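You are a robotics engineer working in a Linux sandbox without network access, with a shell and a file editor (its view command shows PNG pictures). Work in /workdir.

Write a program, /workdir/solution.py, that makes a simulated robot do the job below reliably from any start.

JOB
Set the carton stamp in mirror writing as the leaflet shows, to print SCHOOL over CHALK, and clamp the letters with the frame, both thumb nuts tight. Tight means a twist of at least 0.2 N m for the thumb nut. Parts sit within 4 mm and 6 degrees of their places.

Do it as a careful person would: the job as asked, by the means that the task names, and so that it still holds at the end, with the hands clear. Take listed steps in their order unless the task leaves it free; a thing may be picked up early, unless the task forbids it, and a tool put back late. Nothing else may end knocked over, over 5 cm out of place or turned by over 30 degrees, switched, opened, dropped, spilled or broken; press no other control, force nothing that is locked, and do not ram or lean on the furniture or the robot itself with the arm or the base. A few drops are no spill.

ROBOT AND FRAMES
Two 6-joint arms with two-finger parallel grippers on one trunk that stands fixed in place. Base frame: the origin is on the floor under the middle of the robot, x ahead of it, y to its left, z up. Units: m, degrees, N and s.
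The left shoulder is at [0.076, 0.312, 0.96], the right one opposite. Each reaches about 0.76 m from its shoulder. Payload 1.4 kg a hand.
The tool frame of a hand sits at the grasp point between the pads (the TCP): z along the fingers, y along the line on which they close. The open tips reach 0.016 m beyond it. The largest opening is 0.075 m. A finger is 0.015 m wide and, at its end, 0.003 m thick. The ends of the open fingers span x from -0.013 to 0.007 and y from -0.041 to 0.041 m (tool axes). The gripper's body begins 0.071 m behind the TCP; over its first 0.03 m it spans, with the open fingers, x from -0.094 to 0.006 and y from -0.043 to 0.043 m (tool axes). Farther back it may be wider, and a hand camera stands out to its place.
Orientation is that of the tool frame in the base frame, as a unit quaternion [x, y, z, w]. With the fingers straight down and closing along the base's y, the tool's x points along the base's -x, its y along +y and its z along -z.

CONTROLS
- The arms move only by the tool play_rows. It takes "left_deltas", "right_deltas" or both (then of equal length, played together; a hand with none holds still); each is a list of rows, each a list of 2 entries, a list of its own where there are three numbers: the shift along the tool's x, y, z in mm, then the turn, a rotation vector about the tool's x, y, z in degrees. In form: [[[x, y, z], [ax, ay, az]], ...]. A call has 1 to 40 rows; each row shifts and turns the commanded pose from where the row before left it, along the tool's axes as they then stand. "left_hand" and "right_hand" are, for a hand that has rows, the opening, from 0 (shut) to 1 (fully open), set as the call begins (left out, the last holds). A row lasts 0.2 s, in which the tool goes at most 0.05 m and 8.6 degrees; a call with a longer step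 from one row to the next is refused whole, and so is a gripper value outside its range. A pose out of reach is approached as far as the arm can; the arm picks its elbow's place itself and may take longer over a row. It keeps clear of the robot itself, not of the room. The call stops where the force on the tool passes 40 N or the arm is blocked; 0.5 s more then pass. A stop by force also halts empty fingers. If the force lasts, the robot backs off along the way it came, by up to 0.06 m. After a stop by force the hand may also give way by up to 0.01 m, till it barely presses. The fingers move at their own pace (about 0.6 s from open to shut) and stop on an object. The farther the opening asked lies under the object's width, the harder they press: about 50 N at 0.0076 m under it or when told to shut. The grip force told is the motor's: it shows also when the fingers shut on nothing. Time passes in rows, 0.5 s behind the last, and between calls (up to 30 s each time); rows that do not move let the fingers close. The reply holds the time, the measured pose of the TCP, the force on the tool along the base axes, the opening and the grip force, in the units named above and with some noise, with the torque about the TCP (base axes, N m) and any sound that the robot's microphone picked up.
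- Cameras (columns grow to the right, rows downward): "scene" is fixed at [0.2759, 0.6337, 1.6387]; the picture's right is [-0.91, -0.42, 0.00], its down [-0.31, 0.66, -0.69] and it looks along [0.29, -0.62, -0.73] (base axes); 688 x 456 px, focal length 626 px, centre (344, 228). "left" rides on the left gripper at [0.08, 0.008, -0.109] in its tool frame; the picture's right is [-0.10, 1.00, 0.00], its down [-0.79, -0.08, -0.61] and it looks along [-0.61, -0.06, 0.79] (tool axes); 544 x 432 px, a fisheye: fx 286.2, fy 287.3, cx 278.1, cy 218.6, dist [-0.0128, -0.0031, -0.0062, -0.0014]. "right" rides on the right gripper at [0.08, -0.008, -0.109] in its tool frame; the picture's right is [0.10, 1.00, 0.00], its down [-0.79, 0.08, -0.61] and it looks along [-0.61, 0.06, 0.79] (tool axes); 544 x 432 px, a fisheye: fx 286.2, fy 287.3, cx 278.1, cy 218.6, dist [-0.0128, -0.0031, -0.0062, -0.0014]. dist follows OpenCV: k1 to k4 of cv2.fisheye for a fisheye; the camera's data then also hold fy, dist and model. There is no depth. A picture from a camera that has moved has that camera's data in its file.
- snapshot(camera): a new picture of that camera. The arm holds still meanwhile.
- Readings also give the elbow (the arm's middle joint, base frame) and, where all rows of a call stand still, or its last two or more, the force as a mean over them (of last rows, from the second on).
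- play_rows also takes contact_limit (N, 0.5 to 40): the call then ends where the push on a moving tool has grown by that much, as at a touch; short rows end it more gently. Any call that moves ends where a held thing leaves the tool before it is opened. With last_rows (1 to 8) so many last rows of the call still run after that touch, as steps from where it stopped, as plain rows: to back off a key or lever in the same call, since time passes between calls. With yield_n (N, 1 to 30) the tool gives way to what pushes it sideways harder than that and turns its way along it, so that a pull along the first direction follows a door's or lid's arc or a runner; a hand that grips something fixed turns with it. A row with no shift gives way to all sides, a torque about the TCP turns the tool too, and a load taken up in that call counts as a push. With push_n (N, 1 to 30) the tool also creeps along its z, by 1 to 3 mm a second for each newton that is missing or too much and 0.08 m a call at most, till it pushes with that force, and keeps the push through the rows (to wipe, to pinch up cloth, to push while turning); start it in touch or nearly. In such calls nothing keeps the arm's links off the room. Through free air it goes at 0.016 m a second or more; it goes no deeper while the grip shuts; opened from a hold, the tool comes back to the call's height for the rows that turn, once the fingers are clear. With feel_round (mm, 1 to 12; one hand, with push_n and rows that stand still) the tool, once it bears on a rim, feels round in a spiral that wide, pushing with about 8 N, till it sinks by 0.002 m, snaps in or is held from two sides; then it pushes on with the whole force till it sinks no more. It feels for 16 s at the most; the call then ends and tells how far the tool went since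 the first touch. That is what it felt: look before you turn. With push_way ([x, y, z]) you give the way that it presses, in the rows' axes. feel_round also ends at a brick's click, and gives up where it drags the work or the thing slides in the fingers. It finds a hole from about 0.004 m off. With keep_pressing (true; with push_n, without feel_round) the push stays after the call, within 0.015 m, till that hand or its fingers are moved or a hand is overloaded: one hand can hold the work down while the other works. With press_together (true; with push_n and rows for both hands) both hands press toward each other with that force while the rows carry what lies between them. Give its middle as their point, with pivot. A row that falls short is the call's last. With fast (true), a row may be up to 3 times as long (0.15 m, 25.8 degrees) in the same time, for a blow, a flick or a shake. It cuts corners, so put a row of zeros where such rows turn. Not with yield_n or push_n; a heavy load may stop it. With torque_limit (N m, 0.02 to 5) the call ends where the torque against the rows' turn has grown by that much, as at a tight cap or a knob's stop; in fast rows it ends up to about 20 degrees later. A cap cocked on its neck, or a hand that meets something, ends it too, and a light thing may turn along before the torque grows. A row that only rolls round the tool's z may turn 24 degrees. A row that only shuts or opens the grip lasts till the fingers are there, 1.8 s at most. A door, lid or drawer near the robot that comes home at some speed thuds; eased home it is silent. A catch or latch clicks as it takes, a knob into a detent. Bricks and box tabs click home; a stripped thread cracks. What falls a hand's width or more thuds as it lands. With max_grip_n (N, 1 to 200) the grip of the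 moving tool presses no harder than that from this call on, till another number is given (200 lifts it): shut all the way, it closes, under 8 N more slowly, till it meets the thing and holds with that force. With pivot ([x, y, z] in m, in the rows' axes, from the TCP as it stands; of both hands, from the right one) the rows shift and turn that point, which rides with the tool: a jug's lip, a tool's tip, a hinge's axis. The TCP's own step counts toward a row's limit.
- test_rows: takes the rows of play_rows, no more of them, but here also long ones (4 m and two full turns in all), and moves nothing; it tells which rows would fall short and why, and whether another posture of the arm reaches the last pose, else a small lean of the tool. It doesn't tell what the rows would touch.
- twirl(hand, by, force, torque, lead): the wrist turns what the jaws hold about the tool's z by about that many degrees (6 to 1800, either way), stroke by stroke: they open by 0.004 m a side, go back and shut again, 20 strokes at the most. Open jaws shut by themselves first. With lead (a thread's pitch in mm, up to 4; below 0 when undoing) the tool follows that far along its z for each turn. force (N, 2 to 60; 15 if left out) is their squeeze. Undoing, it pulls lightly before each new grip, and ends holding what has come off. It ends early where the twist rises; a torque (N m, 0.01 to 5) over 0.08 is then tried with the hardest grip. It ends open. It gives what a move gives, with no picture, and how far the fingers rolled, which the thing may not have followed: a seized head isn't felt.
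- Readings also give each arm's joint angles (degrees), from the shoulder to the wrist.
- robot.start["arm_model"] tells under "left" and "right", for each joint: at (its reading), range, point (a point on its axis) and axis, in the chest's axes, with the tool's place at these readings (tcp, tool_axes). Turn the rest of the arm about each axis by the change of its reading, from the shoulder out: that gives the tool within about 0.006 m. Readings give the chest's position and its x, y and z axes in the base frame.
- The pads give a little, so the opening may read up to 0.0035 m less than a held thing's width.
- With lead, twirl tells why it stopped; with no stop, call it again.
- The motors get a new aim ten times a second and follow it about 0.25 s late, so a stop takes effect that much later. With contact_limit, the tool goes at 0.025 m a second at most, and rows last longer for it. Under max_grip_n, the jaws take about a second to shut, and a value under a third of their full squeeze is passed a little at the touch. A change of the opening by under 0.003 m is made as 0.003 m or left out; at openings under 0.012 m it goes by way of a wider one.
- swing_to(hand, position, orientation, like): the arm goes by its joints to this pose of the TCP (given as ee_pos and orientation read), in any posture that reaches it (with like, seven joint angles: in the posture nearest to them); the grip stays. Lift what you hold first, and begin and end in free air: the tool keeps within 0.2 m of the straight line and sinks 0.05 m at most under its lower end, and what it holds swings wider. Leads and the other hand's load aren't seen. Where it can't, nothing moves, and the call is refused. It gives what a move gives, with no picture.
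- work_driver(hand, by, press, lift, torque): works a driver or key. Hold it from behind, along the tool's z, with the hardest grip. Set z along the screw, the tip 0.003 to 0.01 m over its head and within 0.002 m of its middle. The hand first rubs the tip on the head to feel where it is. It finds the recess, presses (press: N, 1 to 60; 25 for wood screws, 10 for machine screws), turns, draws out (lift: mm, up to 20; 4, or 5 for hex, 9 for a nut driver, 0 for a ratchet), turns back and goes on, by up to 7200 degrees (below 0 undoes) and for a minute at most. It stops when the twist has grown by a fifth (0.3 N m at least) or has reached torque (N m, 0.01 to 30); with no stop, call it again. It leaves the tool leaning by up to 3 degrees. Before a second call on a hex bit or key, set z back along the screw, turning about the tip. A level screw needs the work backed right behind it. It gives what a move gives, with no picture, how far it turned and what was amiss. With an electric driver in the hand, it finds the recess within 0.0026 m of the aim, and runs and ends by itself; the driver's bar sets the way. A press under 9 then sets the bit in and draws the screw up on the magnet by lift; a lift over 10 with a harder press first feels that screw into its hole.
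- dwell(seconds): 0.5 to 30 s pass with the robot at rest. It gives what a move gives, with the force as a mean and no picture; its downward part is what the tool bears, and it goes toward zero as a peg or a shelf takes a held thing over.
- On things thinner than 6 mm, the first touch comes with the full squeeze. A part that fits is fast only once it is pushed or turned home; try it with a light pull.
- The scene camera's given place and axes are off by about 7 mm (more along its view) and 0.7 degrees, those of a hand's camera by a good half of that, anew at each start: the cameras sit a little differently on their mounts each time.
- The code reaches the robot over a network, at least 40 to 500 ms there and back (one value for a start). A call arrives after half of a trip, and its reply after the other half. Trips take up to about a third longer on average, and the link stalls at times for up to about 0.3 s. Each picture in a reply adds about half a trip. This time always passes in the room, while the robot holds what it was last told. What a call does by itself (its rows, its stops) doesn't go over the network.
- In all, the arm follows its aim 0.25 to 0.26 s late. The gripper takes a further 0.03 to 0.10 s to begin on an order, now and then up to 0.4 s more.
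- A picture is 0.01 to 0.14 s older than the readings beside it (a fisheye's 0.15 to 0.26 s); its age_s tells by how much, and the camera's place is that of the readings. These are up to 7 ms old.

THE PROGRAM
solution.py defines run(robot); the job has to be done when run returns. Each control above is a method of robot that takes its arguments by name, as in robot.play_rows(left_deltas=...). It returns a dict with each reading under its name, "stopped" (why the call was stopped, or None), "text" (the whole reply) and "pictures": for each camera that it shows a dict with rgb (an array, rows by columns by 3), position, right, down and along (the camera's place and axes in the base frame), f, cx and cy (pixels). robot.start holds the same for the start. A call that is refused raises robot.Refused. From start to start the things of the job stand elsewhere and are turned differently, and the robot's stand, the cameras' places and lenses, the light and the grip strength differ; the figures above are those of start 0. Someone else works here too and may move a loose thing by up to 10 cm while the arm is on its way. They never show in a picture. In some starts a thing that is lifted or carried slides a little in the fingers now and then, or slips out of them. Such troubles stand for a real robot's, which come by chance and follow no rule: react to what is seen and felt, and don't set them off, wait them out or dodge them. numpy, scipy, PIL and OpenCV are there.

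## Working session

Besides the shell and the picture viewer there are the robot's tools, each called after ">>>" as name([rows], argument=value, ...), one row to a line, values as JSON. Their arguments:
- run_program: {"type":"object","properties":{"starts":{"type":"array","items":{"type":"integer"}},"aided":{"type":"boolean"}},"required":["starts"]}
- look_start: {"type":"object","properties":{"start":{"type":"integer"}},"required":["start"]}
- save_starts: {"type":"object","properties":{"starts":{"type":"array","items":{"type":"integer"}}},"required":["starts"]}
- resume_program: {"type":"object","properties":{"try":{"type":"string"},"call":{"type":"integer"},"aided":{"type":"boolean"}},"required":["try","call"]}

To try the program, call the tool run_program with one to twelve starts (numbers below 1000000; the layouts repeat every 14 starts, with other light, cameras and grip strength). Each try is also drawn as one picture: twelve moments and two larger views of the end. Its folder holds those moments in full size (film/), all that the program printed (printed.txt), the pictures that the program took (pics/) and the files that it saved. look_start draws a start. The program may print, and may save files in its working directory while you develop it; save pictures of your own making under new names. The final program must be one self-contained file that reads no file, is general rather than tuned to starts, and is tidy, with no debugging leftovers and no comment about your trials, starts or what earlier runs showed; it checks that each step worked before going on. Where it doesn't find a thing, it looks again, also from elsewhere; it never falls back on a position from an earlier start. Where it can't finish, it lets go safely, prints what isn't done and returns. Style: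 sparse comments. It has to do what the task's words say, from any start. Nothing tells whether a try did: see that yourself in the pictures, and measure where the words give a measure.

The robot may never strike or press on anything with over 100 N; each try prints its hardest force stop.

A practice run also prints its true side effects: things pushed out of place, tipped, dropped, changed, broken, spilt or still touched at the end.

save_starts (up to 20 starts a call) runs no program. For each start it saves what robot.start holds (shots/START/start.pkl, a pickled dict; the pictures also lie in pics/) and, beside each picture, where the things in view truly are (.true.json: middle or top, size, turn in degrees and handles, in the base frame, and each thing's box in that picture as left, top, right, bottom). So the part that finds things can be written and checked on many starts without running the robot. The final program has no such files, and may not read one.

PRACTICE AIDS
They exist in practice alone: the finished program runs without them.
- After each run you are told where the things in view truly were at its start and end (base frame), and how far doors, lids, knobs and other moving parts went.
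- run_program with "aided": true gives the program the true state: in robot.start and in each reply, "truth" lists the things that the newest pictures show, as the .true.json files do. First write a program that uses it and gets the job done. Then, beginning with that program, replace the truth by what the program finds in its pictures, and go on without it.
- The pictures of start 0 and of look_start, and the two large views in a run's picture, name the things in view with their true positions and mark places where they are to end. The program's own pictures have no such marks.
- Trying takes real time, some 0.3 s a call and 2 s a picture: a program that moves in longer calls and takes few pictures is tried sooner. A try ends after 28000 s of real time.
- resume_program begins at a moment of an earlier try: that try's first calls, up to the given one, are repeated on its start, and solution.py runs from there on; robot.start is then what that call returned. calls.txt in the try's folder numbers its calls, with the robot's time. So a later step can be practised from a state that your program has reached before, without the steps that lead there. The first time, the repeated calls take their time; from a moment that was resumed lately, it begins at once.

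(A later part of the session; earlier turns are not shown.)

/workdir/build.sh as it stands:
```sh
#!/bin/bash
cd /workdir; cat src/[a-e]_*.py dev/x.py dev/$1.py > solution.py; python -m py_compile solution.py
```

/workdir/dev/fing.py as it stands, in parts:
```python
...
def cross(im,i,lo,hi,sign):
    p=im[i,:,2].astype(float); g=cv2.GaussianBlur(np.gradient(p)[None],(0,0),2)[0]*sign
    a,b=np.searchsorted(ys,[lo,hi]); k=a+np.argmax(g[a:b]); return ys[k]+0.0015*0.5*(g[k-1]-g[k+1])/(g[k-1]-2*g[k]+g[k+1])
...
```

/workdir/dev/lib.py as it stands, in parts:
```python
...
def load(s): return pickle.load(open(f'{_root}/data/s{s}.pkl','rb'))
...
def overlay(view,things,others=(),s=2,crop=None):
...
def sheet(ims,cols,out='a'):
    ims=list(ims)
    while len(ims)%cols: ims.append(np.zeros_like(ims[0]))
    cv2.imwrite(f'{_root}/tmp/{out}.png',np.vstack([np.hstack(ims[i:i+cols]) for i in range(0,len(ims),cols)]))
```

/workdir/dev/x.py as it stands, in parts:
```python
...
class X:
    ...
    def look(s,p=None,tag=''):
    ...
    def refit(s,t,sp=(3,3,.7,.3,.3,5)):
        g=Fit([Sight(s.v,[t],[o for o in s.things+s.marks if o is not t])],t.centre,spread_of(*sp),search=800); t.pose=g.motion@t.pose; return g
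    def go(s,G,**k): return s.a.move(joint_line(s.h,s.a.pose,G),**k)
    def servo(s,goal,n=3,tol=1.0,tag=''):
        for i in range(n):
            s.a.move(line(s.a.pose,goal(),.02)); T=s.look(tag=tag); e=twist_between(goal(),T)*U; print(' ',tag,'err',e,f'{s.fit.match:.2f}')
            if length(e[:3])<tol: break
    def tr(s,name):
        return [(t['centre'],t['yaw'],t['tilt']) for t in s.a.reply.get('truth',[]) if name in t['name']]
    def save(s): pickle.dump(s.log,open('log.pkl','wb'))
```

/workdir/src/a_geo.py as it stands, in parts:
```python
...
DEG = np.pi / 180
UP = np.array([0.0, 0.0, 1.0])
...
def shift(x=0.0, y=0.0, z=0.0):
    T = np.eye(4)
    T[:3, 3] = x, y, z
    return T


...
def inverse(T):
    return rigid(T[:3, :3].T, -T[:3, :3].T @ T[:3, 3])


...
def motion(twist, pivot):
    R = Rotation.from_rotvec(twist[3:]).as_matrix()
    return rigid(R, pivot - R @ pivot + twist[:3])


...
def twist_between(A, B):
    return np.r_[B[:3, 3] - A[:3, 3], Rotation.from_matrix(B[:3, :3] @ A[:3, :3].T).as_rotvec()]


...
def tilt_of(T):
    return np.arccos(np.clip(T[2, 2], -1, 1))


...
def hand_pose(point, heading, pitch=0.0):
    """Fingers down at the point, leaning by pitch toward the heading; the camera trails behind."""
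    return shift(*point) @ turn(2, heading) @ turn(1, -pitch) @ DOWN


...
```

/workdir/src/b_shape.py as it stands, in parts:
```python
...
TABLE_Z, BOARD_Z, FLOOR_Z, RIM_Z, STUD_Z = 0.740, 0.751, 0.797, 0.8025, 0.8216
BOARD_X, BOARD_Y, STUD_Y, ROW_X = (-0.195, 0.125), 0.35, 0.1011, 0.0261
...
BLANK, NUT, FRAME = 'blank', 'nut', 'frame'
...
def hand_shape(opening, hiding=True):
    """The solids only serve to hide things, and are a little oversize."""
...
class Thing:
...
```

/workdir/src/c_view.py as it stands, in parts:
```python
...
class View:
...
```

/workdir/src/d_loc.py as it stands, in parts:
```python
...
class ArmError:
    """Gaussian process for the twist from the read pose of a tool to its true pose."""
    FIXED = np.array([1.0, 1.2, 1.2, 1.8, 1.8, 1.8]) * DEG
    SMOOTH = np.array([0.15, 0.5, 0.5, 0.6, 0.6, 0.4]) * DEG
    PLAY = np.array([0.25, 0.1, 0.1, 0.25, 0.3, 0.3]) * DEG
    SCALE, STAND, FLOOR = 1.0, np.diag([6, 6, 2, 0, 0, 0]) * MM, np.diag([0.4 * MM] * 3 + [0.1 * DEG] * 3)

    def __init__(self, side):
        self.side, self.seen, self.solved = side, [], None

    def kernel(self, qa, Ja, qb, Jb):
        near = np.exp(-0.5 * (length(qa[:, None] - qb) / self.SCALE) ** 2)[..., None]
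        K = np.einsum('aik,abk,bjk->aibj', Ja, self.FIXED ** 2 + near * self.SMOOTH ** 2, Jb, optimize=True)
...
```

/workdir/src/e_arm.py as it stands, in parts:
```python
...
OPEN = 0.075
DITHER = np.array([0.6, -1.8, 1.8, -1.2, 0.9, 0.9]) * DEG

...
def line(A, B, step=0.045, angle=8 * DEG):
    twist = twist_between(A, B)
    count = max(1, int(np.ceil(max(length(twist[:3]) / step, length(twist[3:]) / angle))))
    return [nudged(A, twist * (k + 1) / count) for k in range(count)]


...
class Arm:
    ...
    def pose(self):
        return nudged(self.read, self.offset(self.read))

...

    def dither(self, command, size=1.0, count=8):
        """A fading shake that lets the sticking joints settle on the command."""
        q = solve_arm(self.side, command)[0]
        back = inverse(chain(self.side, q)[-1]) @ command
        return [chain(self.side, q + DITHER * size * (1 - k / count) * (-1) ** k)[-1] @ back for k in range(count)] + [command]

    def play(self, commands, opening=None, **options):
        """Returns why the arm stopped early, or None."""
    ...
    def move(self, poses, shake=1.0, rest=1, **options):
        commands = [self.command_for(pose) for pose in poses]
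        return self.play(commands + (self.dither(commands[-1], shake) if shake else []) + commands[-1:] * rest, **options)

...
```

>>> run_program(starts=[2,9], aided=true)

```text
start 2: the program ran to its end; ended at 161 s after 120 calls; force stops 0; side effects: none; picture: runs/010_start2/film.png
truly, at the start (base frame, m): letter s block middle [0.567, -0.39, 0.766], turned -153.0 degrees; letter c block middle [0.442, 0.204, 0.75], turned 105.0 degrees; letter h block middle [0.434, -0.407, 0.766], turned 179.0 degrees; letter o block middle [0.514, 0.065, 0.766], turned -37.0 degrees; letter o block middle [0.42, -0.35, 0.766], turned -90.0 degrees; letter l block middle [0.581, 0.068, 0.766], turned 25.0 degrees; letter c block middle [0.417, 0.234, 0.755], turned 2.0 degrees; letter h block middle [0.623, -0.382, 0.766], turned -91.0 degrees; letter a block middle [0.527, -0.467, 0.766], turned 179.0 degrees; letter l block middle [0.656, 0.04, 0.766], turned 39.0 degrees; letter k block middle [0.489, 0.175, 0.766], turned -72.0 degrees; blank block middle [0.604, 0.159, 0.764], turned 135.0 degrees; clamp frame middle [0.42, -0.17, 0.771], turned -90.0 degrees; thumb nut middle [0.545, 0.157, 0.758], turned 100.0 degrees; thumb nut middle [0.474, -0.467, 0.758], turned 128.0 degrees; letter e block middle [0.49, -0.41, 0.766], turned -90.0 degrees
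truly, at the end (base frame, m): letter s block middle [0.567, -0.39, 0.766], turned -153.0 degrees; letter c block middle [0.442, 0.204, 0.75], turned 105.0 degrees; letter h block middle [0.434, -0.407, 0.766], turned 179.0 degrees; letter o block middle [0.514, 0.065, 0.766], turned -37.0 degrees; letter o block middle [0.42, -0.35, 0.766], turned -90.0 degrees; letter l block middle [0.581, 0.068, 0.766], turned 25.0 degrees; letter c block middle [0.417, 0.234, 0.755], turned 2.0 degrees; letter h block middle [0.623, -0.382, 0.766], turned -91.0 degrees; letter a block middle [0.527, -0.467, 0.766], turned 179.0 degrees; letter l block middle [0.656, 0.04, 0.766], turned 39.0 degrees; letter k block middle [0.489, 0.175, 0.766], turned -72.0 degrees; blank block middle [0.604, 0.159, 0.764], turned 135.0 degrees; clamp frame middle [0.42, -0.17, 0.771], turned -90.0 degrees; thumb nut middle [0.545, 0.157, 0.758], turned 100.0 degrees; thumb nut middle [0.474, -0.467, 0.758], turned 128.0 degrees; carton stamp mount middle [0.555, -0.17, 0.787], turned -90.0 degrees
True (array([ 0.15,  0.81,  1.15,  0.96,  1.11, -1.41]), np.float64(0.05243244202181707))
none read-cmd mean [ 0.93 -0.88  0.87] std [1.49 1.82 6.12] true-read std [0.26 0.96 0.33 0.04 0.06 0.08] true-cmd [-0.52 -3.61 -0.46] [1.73 2.67 6.4 ]
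std read-cmd mean [-0.81 -0.93 -0.74] std [0.82 0.77 1.93] true-read std [0.12 0.52 0.14 0.05 0.04 0.1 ] true-cmd [-2.25 -3.67 -2.16] [0.85 0.98 2.03]
base read-cmd mean [-0.45  0.29  1.26] std [0.71 0.82 1.38] true-read std [0.11 0.42 0.19 0.04 0.06 0.06] true-cmd [-1.78 -2.47 -0.22] [0.74 0.95 1.42]
long read-cmd mean [-0.45 -0.48  0.3 ] std [1.07 0.42 1.27] true-read std [0.12 0.52 0.2  0.04 0.04 0.08] true-cmd [-1.93 -3.15 -1.23] [1.05 0.84 1.31]
short read-cmd mean [ 0.   -0.11  1.59] std [0.83 0.73 1.49] true-read std [0.17 0.39 0.09 0.04 0.03 0.08] true-cmd [-1.5  -2.61  0.1 ] [0.82 1.01 1.53]
1.299999999999983 [-1.33 -1.11  1.07 -0.32 -0.11  0.21]
time_s: 158.1
left_ee_pos: [0.282, 0.4382, 0.9917]
left_orientation: [-0.001, 1.0, 0.004, -0.003]
left_force: [-0.4, 0.0, -0.1]
left_moment: [0.05, 0.0, 0.01]
left_grip_width: 0.0751
left_gripper_force: 0.1
left_joint angles: [-27.1, 6.2, 0.0, 95.5, 78.5, 90.6, -27.0]
left_elbow: [0.1029, 0.3219, 1.
[ 0.37 -0.81 -0.03 -0.22  0.04 -0.08]

start 9: the program ran to its end; ended at 167 s after 120 calls; force stops 0; side effects: none; picture: runs/010_start9/film.png
truly, at the start (base frame, m): letter s block middle [0.626, -0.296, 0.766], turned -43.0 degrees; letter c block middle [0.56, 0.106, 0.766], turned 58.0 degrees; letter h block middle [0.434, -0.353, 0.766], turned -44.0 degrees; letter o block middle [0.489, 0.221, 0.766], turned 22.0 degrees; letter o block middle [0.42, -0.3, 0.766], turned -90.0 degrees; letter l block middle [0.625, 0.111, 0.766], turned 159.0 degrees; letter c block middle [0.54, 0.056, 0.766], turned -48.0 degrees; letter h block middle [0.595, -0.372, 0.766], turned -9.0 degrees; letter a block middle [0.488, -0.487, 0.755], turned 69.0 degrees; letter l block middle [0.442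, 0.269, 0.755], turned 179.0 degrees; letter k block middle [0.618, 0.041, 0.766], turned 148.0 degrees; blank block middle [0.557, 0.215, 0.764], turned 88.0 degrees; clamp frame middle [0.42, -0.12, 0.771], turned -90.0 degrees; thumb nut middle [0.42, 0.18, 0.758], turned -90.0 degrees; thumb nut middle [0.388, -0.421, 0.758], turned 170.0 degrees; letter r block middle [0.49, -0.3, 0.766], turned 0.0 degrees
truly, at the end (base frame, m): letter s block middle [0.626, -0.296, 0.766], turned -43.0 degrees; letter c block middle [0.56, 0.106, 0.766], turned 58.0 degrees; letter h block middle [0.434, -0.353, 0.766], turned -44.0 degrees; letter o block middle [0.489, 0.221, 0.766], turned 22.0 degrees; letter o block middle [0.42, -0.3, 0.766], turned -90.0 degrees; letter l block middle [0.625, 0.111, 0.766], turned 159.0 degrees; letter c block middle [0.54, 0.056, 0.766], turned -48.0 degrees; letter h block middle [0.595, -0.372, 0.766], turned -9.0 degrees; letter a block middle [0.488, -0.487, 0.755], turned 69.0 degrees; letter l block middle [0.442, 0.269, 0.755], turned 179.0 degrees; letter k block middle [0.618, 0.041, 0.766], turned 148.0 degrees; blank block middle [0.557, 0.215, 0.764], turned 88.0 degrees; clamp frame middle [0.42, -0.12, 0.771], turned -90.0 degrees; thumb nut middle [0.42, 0.18, 0.758], turned -90.0 degrees; thumb nut middle [0.388, -0.421, 0.758], turned 170.0 degrees; carton stamp mount middle [0.555, -0.12, 0.787], turned -90.0 degrees
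True (array([ 0.25,  0.85,  1.1 ,  0.94,  1.13, -1.3 ]), np.float64(0.046501133413877016))
none read-cmd mean [0.32 0.86 1.9 ] std [2.46 1.69 6.77] true-read std [0.42 0.91 0.46 0.04 0.08 0.09] true-cmd [-0.19 -4.9  -4.96] [2.84 2.24 7.19]
std read-cmd mean [-1.32 -0.03 -3.01] std [0.98 0.64 2.25] true-read std [0.18 0.48 0.29 0.05 0.04 0.08] true-cmd [ -1.88  -5.7  -10.03] [1.04 0.51 2.53]
base read-cmd mean [-1.08  0.28 -2.31] std [0.53 0.65 1.54] true-read std [0.19 0.41 0.14 0.04 0.03 0.09] true-cmd [-1.53 -5.5  -9.28] [0.55 0.54 1.52]
long read-cmd mean [-0.54 -0.03 -2.74] std [0.61 0.58 0.64] true-read std [0.07 0.24 0.14 0.04 0.04 0.06] true-cmd [-1.07 -5.98 -9.86] [0.68 0.52 0.7 ]
short read-cmd mean [-1.45  0.51 -0.17] std [0.86 0.55 1.01] true-read std [0.17 0.47 0.11 0.05 0.03 0.06] true-cmd [-1.99 -5.12 -7.19] [0.8  0.83 1.01]
1.4000000000000057 [-0.85 -0.   -1.94 -0.02  0.09  0.09]
time_s: 164.0
left_ee_pos: [0.261, 0.462, 1.0301]
left_orientation: [-0.001, 1.0, 0.007, -0.001]
left_force: [0.0, -0.6, 0.1]
left_moment: [-0.04, -0.01, -0.01]
left_grip_width: 0.075
left_gripper_force: 0.0
left_joint angles: [-33.1, 5.3, 0.0, 87.6, 86.7, 90.7, -33.1]
left_elbow: [0.097, 0.3241, 1.
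[-0.45 -0.7  -0.24 -0.1   0.17  0.1 ]
```

```bash
cd /workdir; sed -i 's/DITHER = np.array(\[0.6, -1.8, 1.8, -1.2, 0.9, 0.9\])/DITHER = np.array([1.1, -1.8, 1.8, -1.3, 1.3, 1.3])/; s/size=1.0, count=8/size=1.0, count=6/' src/e_arm.py
sed -i 's/PLAY = np.array(\[0.25, 0.1, 0.1, 0.25, 0.3, 0.3\])/PLAY = np.array([0.13, 0.06, 0.06, 0.12, 0.12, 0.12])/' src/d_loc.py
cat >> dev/x.py <<'E'
def extra(r): return [l for l in r['text'].split('\n') if not l.startswith(('left_','right_','time_s','chest','truth')) and len(l)<400]
def pick(x,t,G,opening=.05):
    a=x.a
    x.go(G()@shift(z=-.05),opening=opening); x.look(); print('refit',f'{x.refit(t).match:.2f}')
    a.move(line(a.pose,G()@shift(z=-.012),.015)); x.look(); x.refit(t)
    x.servo(G,2,1.5,'grasp'); x.refit(t)
    a.play([a.read,a.read,a.read] if 0 else [a.command]*3,opening=0); T=x.look(tag='closed'); g=x.refit(t,(2,2,.5,1,1,4)); a.held,a.grip=t,inverse(T)@t.pose
    print('closed',a.opening,a.reply[x.h+'_gripper_force'],'grip',a.grip[:3,3]*1e3,f'{g.match:.2f}',extra(a.reply))
    if t in x.things: x.things.remove(t)
    a.move(line(a.pose,shift(z=.09)@a.pose,.02),shake=0); g0=a.grip; x.look(tag='lifted'); print('lifted',twist_between(g0,a.grip)*U,f'{x.hfit.match:.2f}',a.reply[x.h+'_force'])
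E
cat > dev/e7.py <<'E'
def run(robot):
    x=X(robot); a=x.a; S=x.st.pose[:3,3]
    t=min((t for t in x.things if t.kind==NUT),key=lambda t:t.pose[1,3])
    az=np.arctan2(t.pose[1,3]+.3,t.pose[0,3]-.06); P=shift(.001,0,-.0095); pitch=25*DEG
    pick(x,t,lambda:hand_pose(t.pose[:3,3]+(0,0,.010),az,pitch)@P)
    stud=S+(0,-STUD_Y,STUD_Z); az=np.arctan2(stud[1]+.3,stud[0]-.06)
    def over(h,hd):
        T=hand_pose(stud,az+hd*DEG,pitch); n=T@a.grip
        ax=np.cross(n[:3,2],UP); T=motion(np.r_[0,0,0,ax],stud)@T
        return shift(*(stud+(0,0,h)-(T@a.grip)[:3,3]))@T
    def show(tag):
        print(tag,'nut',(t.pose[:3,3]-stud)*1e3,f'tilt {tilt_of(t.pose)/DEG:.1f}','truth',[v for v in x.tr('nut') if abs(v[0][1]-stud[1])<.03],'F',a.reply['right_force'],a.reply['right_moment'],a.opening,a.reply['stopped'],extra(a.reply))
    x.go(over(.03,45)); x.look()
    x.servo(lambda:over(.005,45),3,.8,'hover'); show('hover')
    a.move(line(a.pose,over(-.008,45),.004)); x.look(tag='down'); show('down')
    for k in range(5):
        c0=a.pose; h=(t.pose[2,3]-stud[2])-.006
        a.move([over(h,hd) for hd in np.linspace(45,-45,13)],shake=0); x.look(tag='turned'); show('turned')
        a.play([a.read]*3,opening=.045); held,a.held=a.held,None; x.look(tag='open'); x.refit(t,(1,1,2,2,2,0)); show('open')
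        h=t.pose[2,3]-stud[2]; a.grip=inverse(hand_pose((0,0,.01),0,pitch)@P)
        a.move([over(h,hd) for hd in np.linspace(-45,45,13)]); T=x.look(tag='back'); print('   back err',twist_between(over(h,45),T)*U)
        a.play([a.command]*3,opening=0); a.held=t; a.grip=inverse(a.pose)@t.pose
    x.save()
E
./build.sh e7
```

```text
(no output)
```

>>> run_program(starts=[2], aided=true)

```text
start 2: the program ran to its end; ended at 103 s after 64 calls; force stops 0; side effects: stamp nut is still touched; picture: runs/011_start2/film.png
truly, at the start (base frame, m): letter s block middle [0.567, -0.39, 0.766], turned -153.0 degrees; letter c block middle [0.442, 0.204, 0.75], turned 105.0 degrees; letter h block middle [0.434, -0.407, 0.766], turned 179.0 degrees; letter o block middle [0.514, 0.065, 0.766], turned -37.0 degrees; letter o block middle [0.42, -0.35, 0.766], turned -90.0 degrees; letter l block middle [0.581, 0.068, 0.766], turned 25.0 degrees; letter c block middle [0.417, 0.234, 0.755], turned 2.0 degrees; letter h block middle [0.623, -0.382, 0.766], turned -91.0 degrees; letter a block middle [0.527, -0.467, 0.766], turned 179.0 degrees; letter l block middle [0.656, 0.04, 0.766], turned 39.0 degrees; letter k block middle [0.489, 0.175, 0.766], turned -72.0 degrees; blank block middle [0.604, 0.159, 0.764], turned 135.0 degrees; clamp frame middle [0.42, -0.17, 0.771], turned -90.0 degrees; thumb nut middle [0.545, 0.157, 0.758], turned 100.0 degrees; thumb nut middle [0.474, -0.467, 0.758], turned 128.0 degrees; letter e block middle [0.49, -0.41, 0.766], turned -90.0 degrees
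truly, at the end (base frame, m): letter s block middle [0.567, -0.39, 0.766], turned -153.0 degrees; letter c block middle [0.442, 0.204, 0.75], turned 105.0 degrees; letter h block middle [0.434, -0.407, 0.766], turned 179.0 degrees; letter o block middle [0.514, 0.065, 0.766], turned -37.0 degrees; letter o block middle [0.42, -0.35, 0.766], turned -90.0 degrees; letter l block middle [0.581, 0.068, 0.766], turned 25.0 degrees; letter c block middle [0.417, 0.234, 0.755], turned 2.0 degrees; letter h block middle [0.623, -0.382, 0.766], turned -91.0 degrees; letter a block middle [0.527, -0.467, 0.766], turned 179.0 degrees; letter l block middle [0.656, 0.04, 0.766], turned 39.0 degrees; letter k block middle [0.489, 0.175, 0.766], turned -72.0 degrees; blank block middle [0.604, 0.159, 0.764], turned 135.0 degrees; clamp frame middle [0.42, -0.17, 0.771], turned -90.0 degrees; thumb nut middle [0.545, 0.157, 0.758], turned 100.0 degrees; thumb nut middle [0.555, -0.271, 0.823], turned 118.0 degrees; letter r block middle [0.49, -0.35, 0.766], turned 0.0 degrees
about the tool's z of: [170.0, -70.0]"]
down nut [-0.14 -0.39 -4.66] tilt 0.4 truth [([0.556, -0.271, 0.824], -153.0, 0)] F [-2.1, 0.8, -0.2] [0.0, -0.03, 0.05] 0.0235 None ["right joints allow a turn about the tool's z of: [170.0, -70.0]"]
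turned nut [-0.66  0.57 -4.75] tilt 0.7 truth [([0.555, -0.271, 0.824], 118.0, 0)] F [-4.4, -1.4, 1.6] [0.0, 0.11, 0.07] 0.0231 None ["right joints allow a turn about the tool's z of: [70.0, -170.0]"]
open nut [-0.82  0.61 -4.52] tilt 0.9 truth [([0.556, -0.271, 0.824], 118.0, 0)] F [-0.5, 0.6, 0.6] [0.02, 0.0, 0.02] 0.0452 None ["right joints allow a turn about the tool's z of: [70.0, -170.0]"]
   back err [-0.9  -1.55 -0.24 -0.16  0.06 -0.07]
turned nut [-0.96  1.09 -4.53] tilt 1.2 truth [([0.556, -0.271, 0.824], 28.0, 0)] F [-4.4, -2.5, 0.2] [-0.02, 0.09, 0.07] 0.0231 None ["right joints allow a turn about the tool's z of: [70.0, -170.0]"]
open nut [-1.19  0.78 -4.44] tilt 1.1 truth [([0.556, -0.271, 0.824], 28.0, 0)] F [0.7, -0.1, 0.0] [0.01, 0.03, -0.04] 0.0452 None ["right joints allow a turn about the tool's z of: [70.0, -170.0]"]
   back err [-0.59 -0.13 -3.43 -0.31  0.11  0.06]
turned nut [-0.76  1.1  -4.72] tilt 1.3 truth [([0.556, -0.271, 0.824], -62.0, 0)] F [-4.2, -1.4, 0.1] [0.11, -0.09, 0.05] 0.0231 None ["right joints allow a turn about the tool's z of: [70.0, -170.0]"]
open nut [-1.    0.8  -4.95] tilt 1.0 truth [([0.555, -0.271, 0.823], -62.0, 0)] F [0.4, -0.4, 0.8] [0.01, 0.01, 0.0] 0.0452 None ["right joints allow a turn about the tool's z of: [70.0, -170.0]"]
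   back err [ 0.58 -0.97 -0.47 -0.17  0.13 -0.32]
turned nut [ 0.21  0.75 -5.34] tilt 0.8 truth [([0.556, -0.271, 0.823], -152.0, 0)] F [-3.9, -0.5, 1.3] [-0.01, 0.0, 0.08] 0.0235 None ["right joints allow a turn about the tool's z of: [70.0, -170.0]"]
open nut [-0.58  0.52 -5.31] tilt 0.6 truth [([0.556, -0.271, 0.823], -152.0, 0)] F [-1.1, 0.6, -0.7] [-0.01, 0.0, 0.02] 0.0452 None ["right joints allow a turn about the tool's z of: [70.0, -170.0]"]
   back err [-1.62 -1.1  -1.7  -0.1   0.15 -0.16]
turned nut [-0.79  0.88 -5.34] tilt 1.1 truth [([0.556, -0.271, 0.823], 119.0, 0)] F [-5.5, -0.9, 1.5] [0.0, -0.11, 0.07] 0.0231 None ["right joints allow a turn about the tool's z of: [70.0, -170.0]"]
open nut [-1.06  0.83 -5.27] tilt 0.8 truth [([0.555, -0.271, 0.823], 119.0, 0)] F [-0.7, -0.2, 0.6] [-0.02, -0.01, 0.01] 0.0452 None ["right joints allow a turn about the tool's z of: [70.0, -170.0]"]
   back err [-1.18 -1.05 -1.8  -0.3   0.21 -0.05]
```

```bash
cd /workdir; head -12 runs/011_start2/printed.txt | cut -c1-220; cat > dev/show.py <<'E'
from lib import *
run=sys.argv[1]; log=pickle.load(open(f'{_root}/runs/{run}/log.pkl','rb')); ims=[]
for i in map(int,sys.argv[2:]):
    l=log[i]; v=View(l['pic']); v.pose=l['true']@l['mount']; v.hand=Thing('hand',l['true'],hand_shape(l['read'][l['cam']+'_grip_width']))
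    th=[Thing('station',l['st'])]+([Thing(l['held'],l['true']@l['grip'])] if l['held'] else [])
    im=overlay(v,th,s=3)[150:900,430:1230].copy(); cv2.putText(im,f"{i} {l['tag']}",(5,25),0,.8,(0,255,255),2); ims.append(im)
sheet(ims,2)
E
sed -i "s/if not l.startswith(('left_','right_',/if not l.startswith(('left','right',/" dev/x.py; cd dev; python show.py 011_start2 6 10 11 13
```

```text
refit 0.79
  grasp err [-0.69 -0.09 -1.11  0.14  0.16  0.13] 0.86
closed 0.0235 60.2 grip [ 2.35  0.04 17.57] 0.71 ["right joints allow a turn about the tool's z of: [120.0, -120.0]"]
lifted [ 0.17  0.02 -0.17 -0.04  0.81  0.02] 0.64 [2.4, -1.2, -1.8]
  hover err [ 0.34  1.17  0.37  0.04 -0.08  0.04] 0.76
  hover err [-1.78 -0.88 -1.52 -0.07  0.49  0.  ] 0.77
  hover err [-2.29 -0.04 -3.07 -0.14  0.47  0.1 ] 0.78
hover nut [-2.44 -0.08  1.9 ] tilt 0.5 truth [([0.553, -0.27, 0.831], -152.0, 1)] F [0.2, -0.1, 0.0] [0.01, 0.02, -0.03] 0.0235 None ["right joints allow a turn about the tool's z of: [170.0, -70.0]"]
down nut [-0.14 -0.39 -4.66] tilt 0.4 truth [([0.556, -0.271, 0.824], -153.0, 0)] F [-2.1, 0.8, -0.2] [0.0, -0.03, 0.05] 0.0235 None ["right joints allow a turn about the tool's z of: [170.0, -70.0]"]
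turned nut [-0.66  0.57 -4.75] tilt 0.7 truth [([0.555, -0.271, 0.824], 118.0, 0)] F [-4.4, -1.4, 1.6] [0.0, 0.11, 0.07] 0.0231 None ["right joints allow a turn about the tool's z of: [70.0, -170.0]"]
open nut [-0.82  0.61 -4.52] tilt 0.9 truth [([0.556, -0.271, 0.824], 118.0, 0)] F [-0.5, 0.6, 0.6] [0.02, 0.0, 0.02] 0.0452 None ["right joints allow a turn about the tool's z of: [70.0, -170.0]"]
   back err [-0.9  -1.55 -0.24 -0.16  0.06 -0.07]Traceback (most recent call last):
  File "/workdir/dev/show.py", line 2, in <module>
    run=sys.argv[1]; log=pickle.load(open(f'{_root}/runs/{run}/log.pkl','rb')); ims=[]
                                             ^^^^^
NameError: name '_root' is not defined
```

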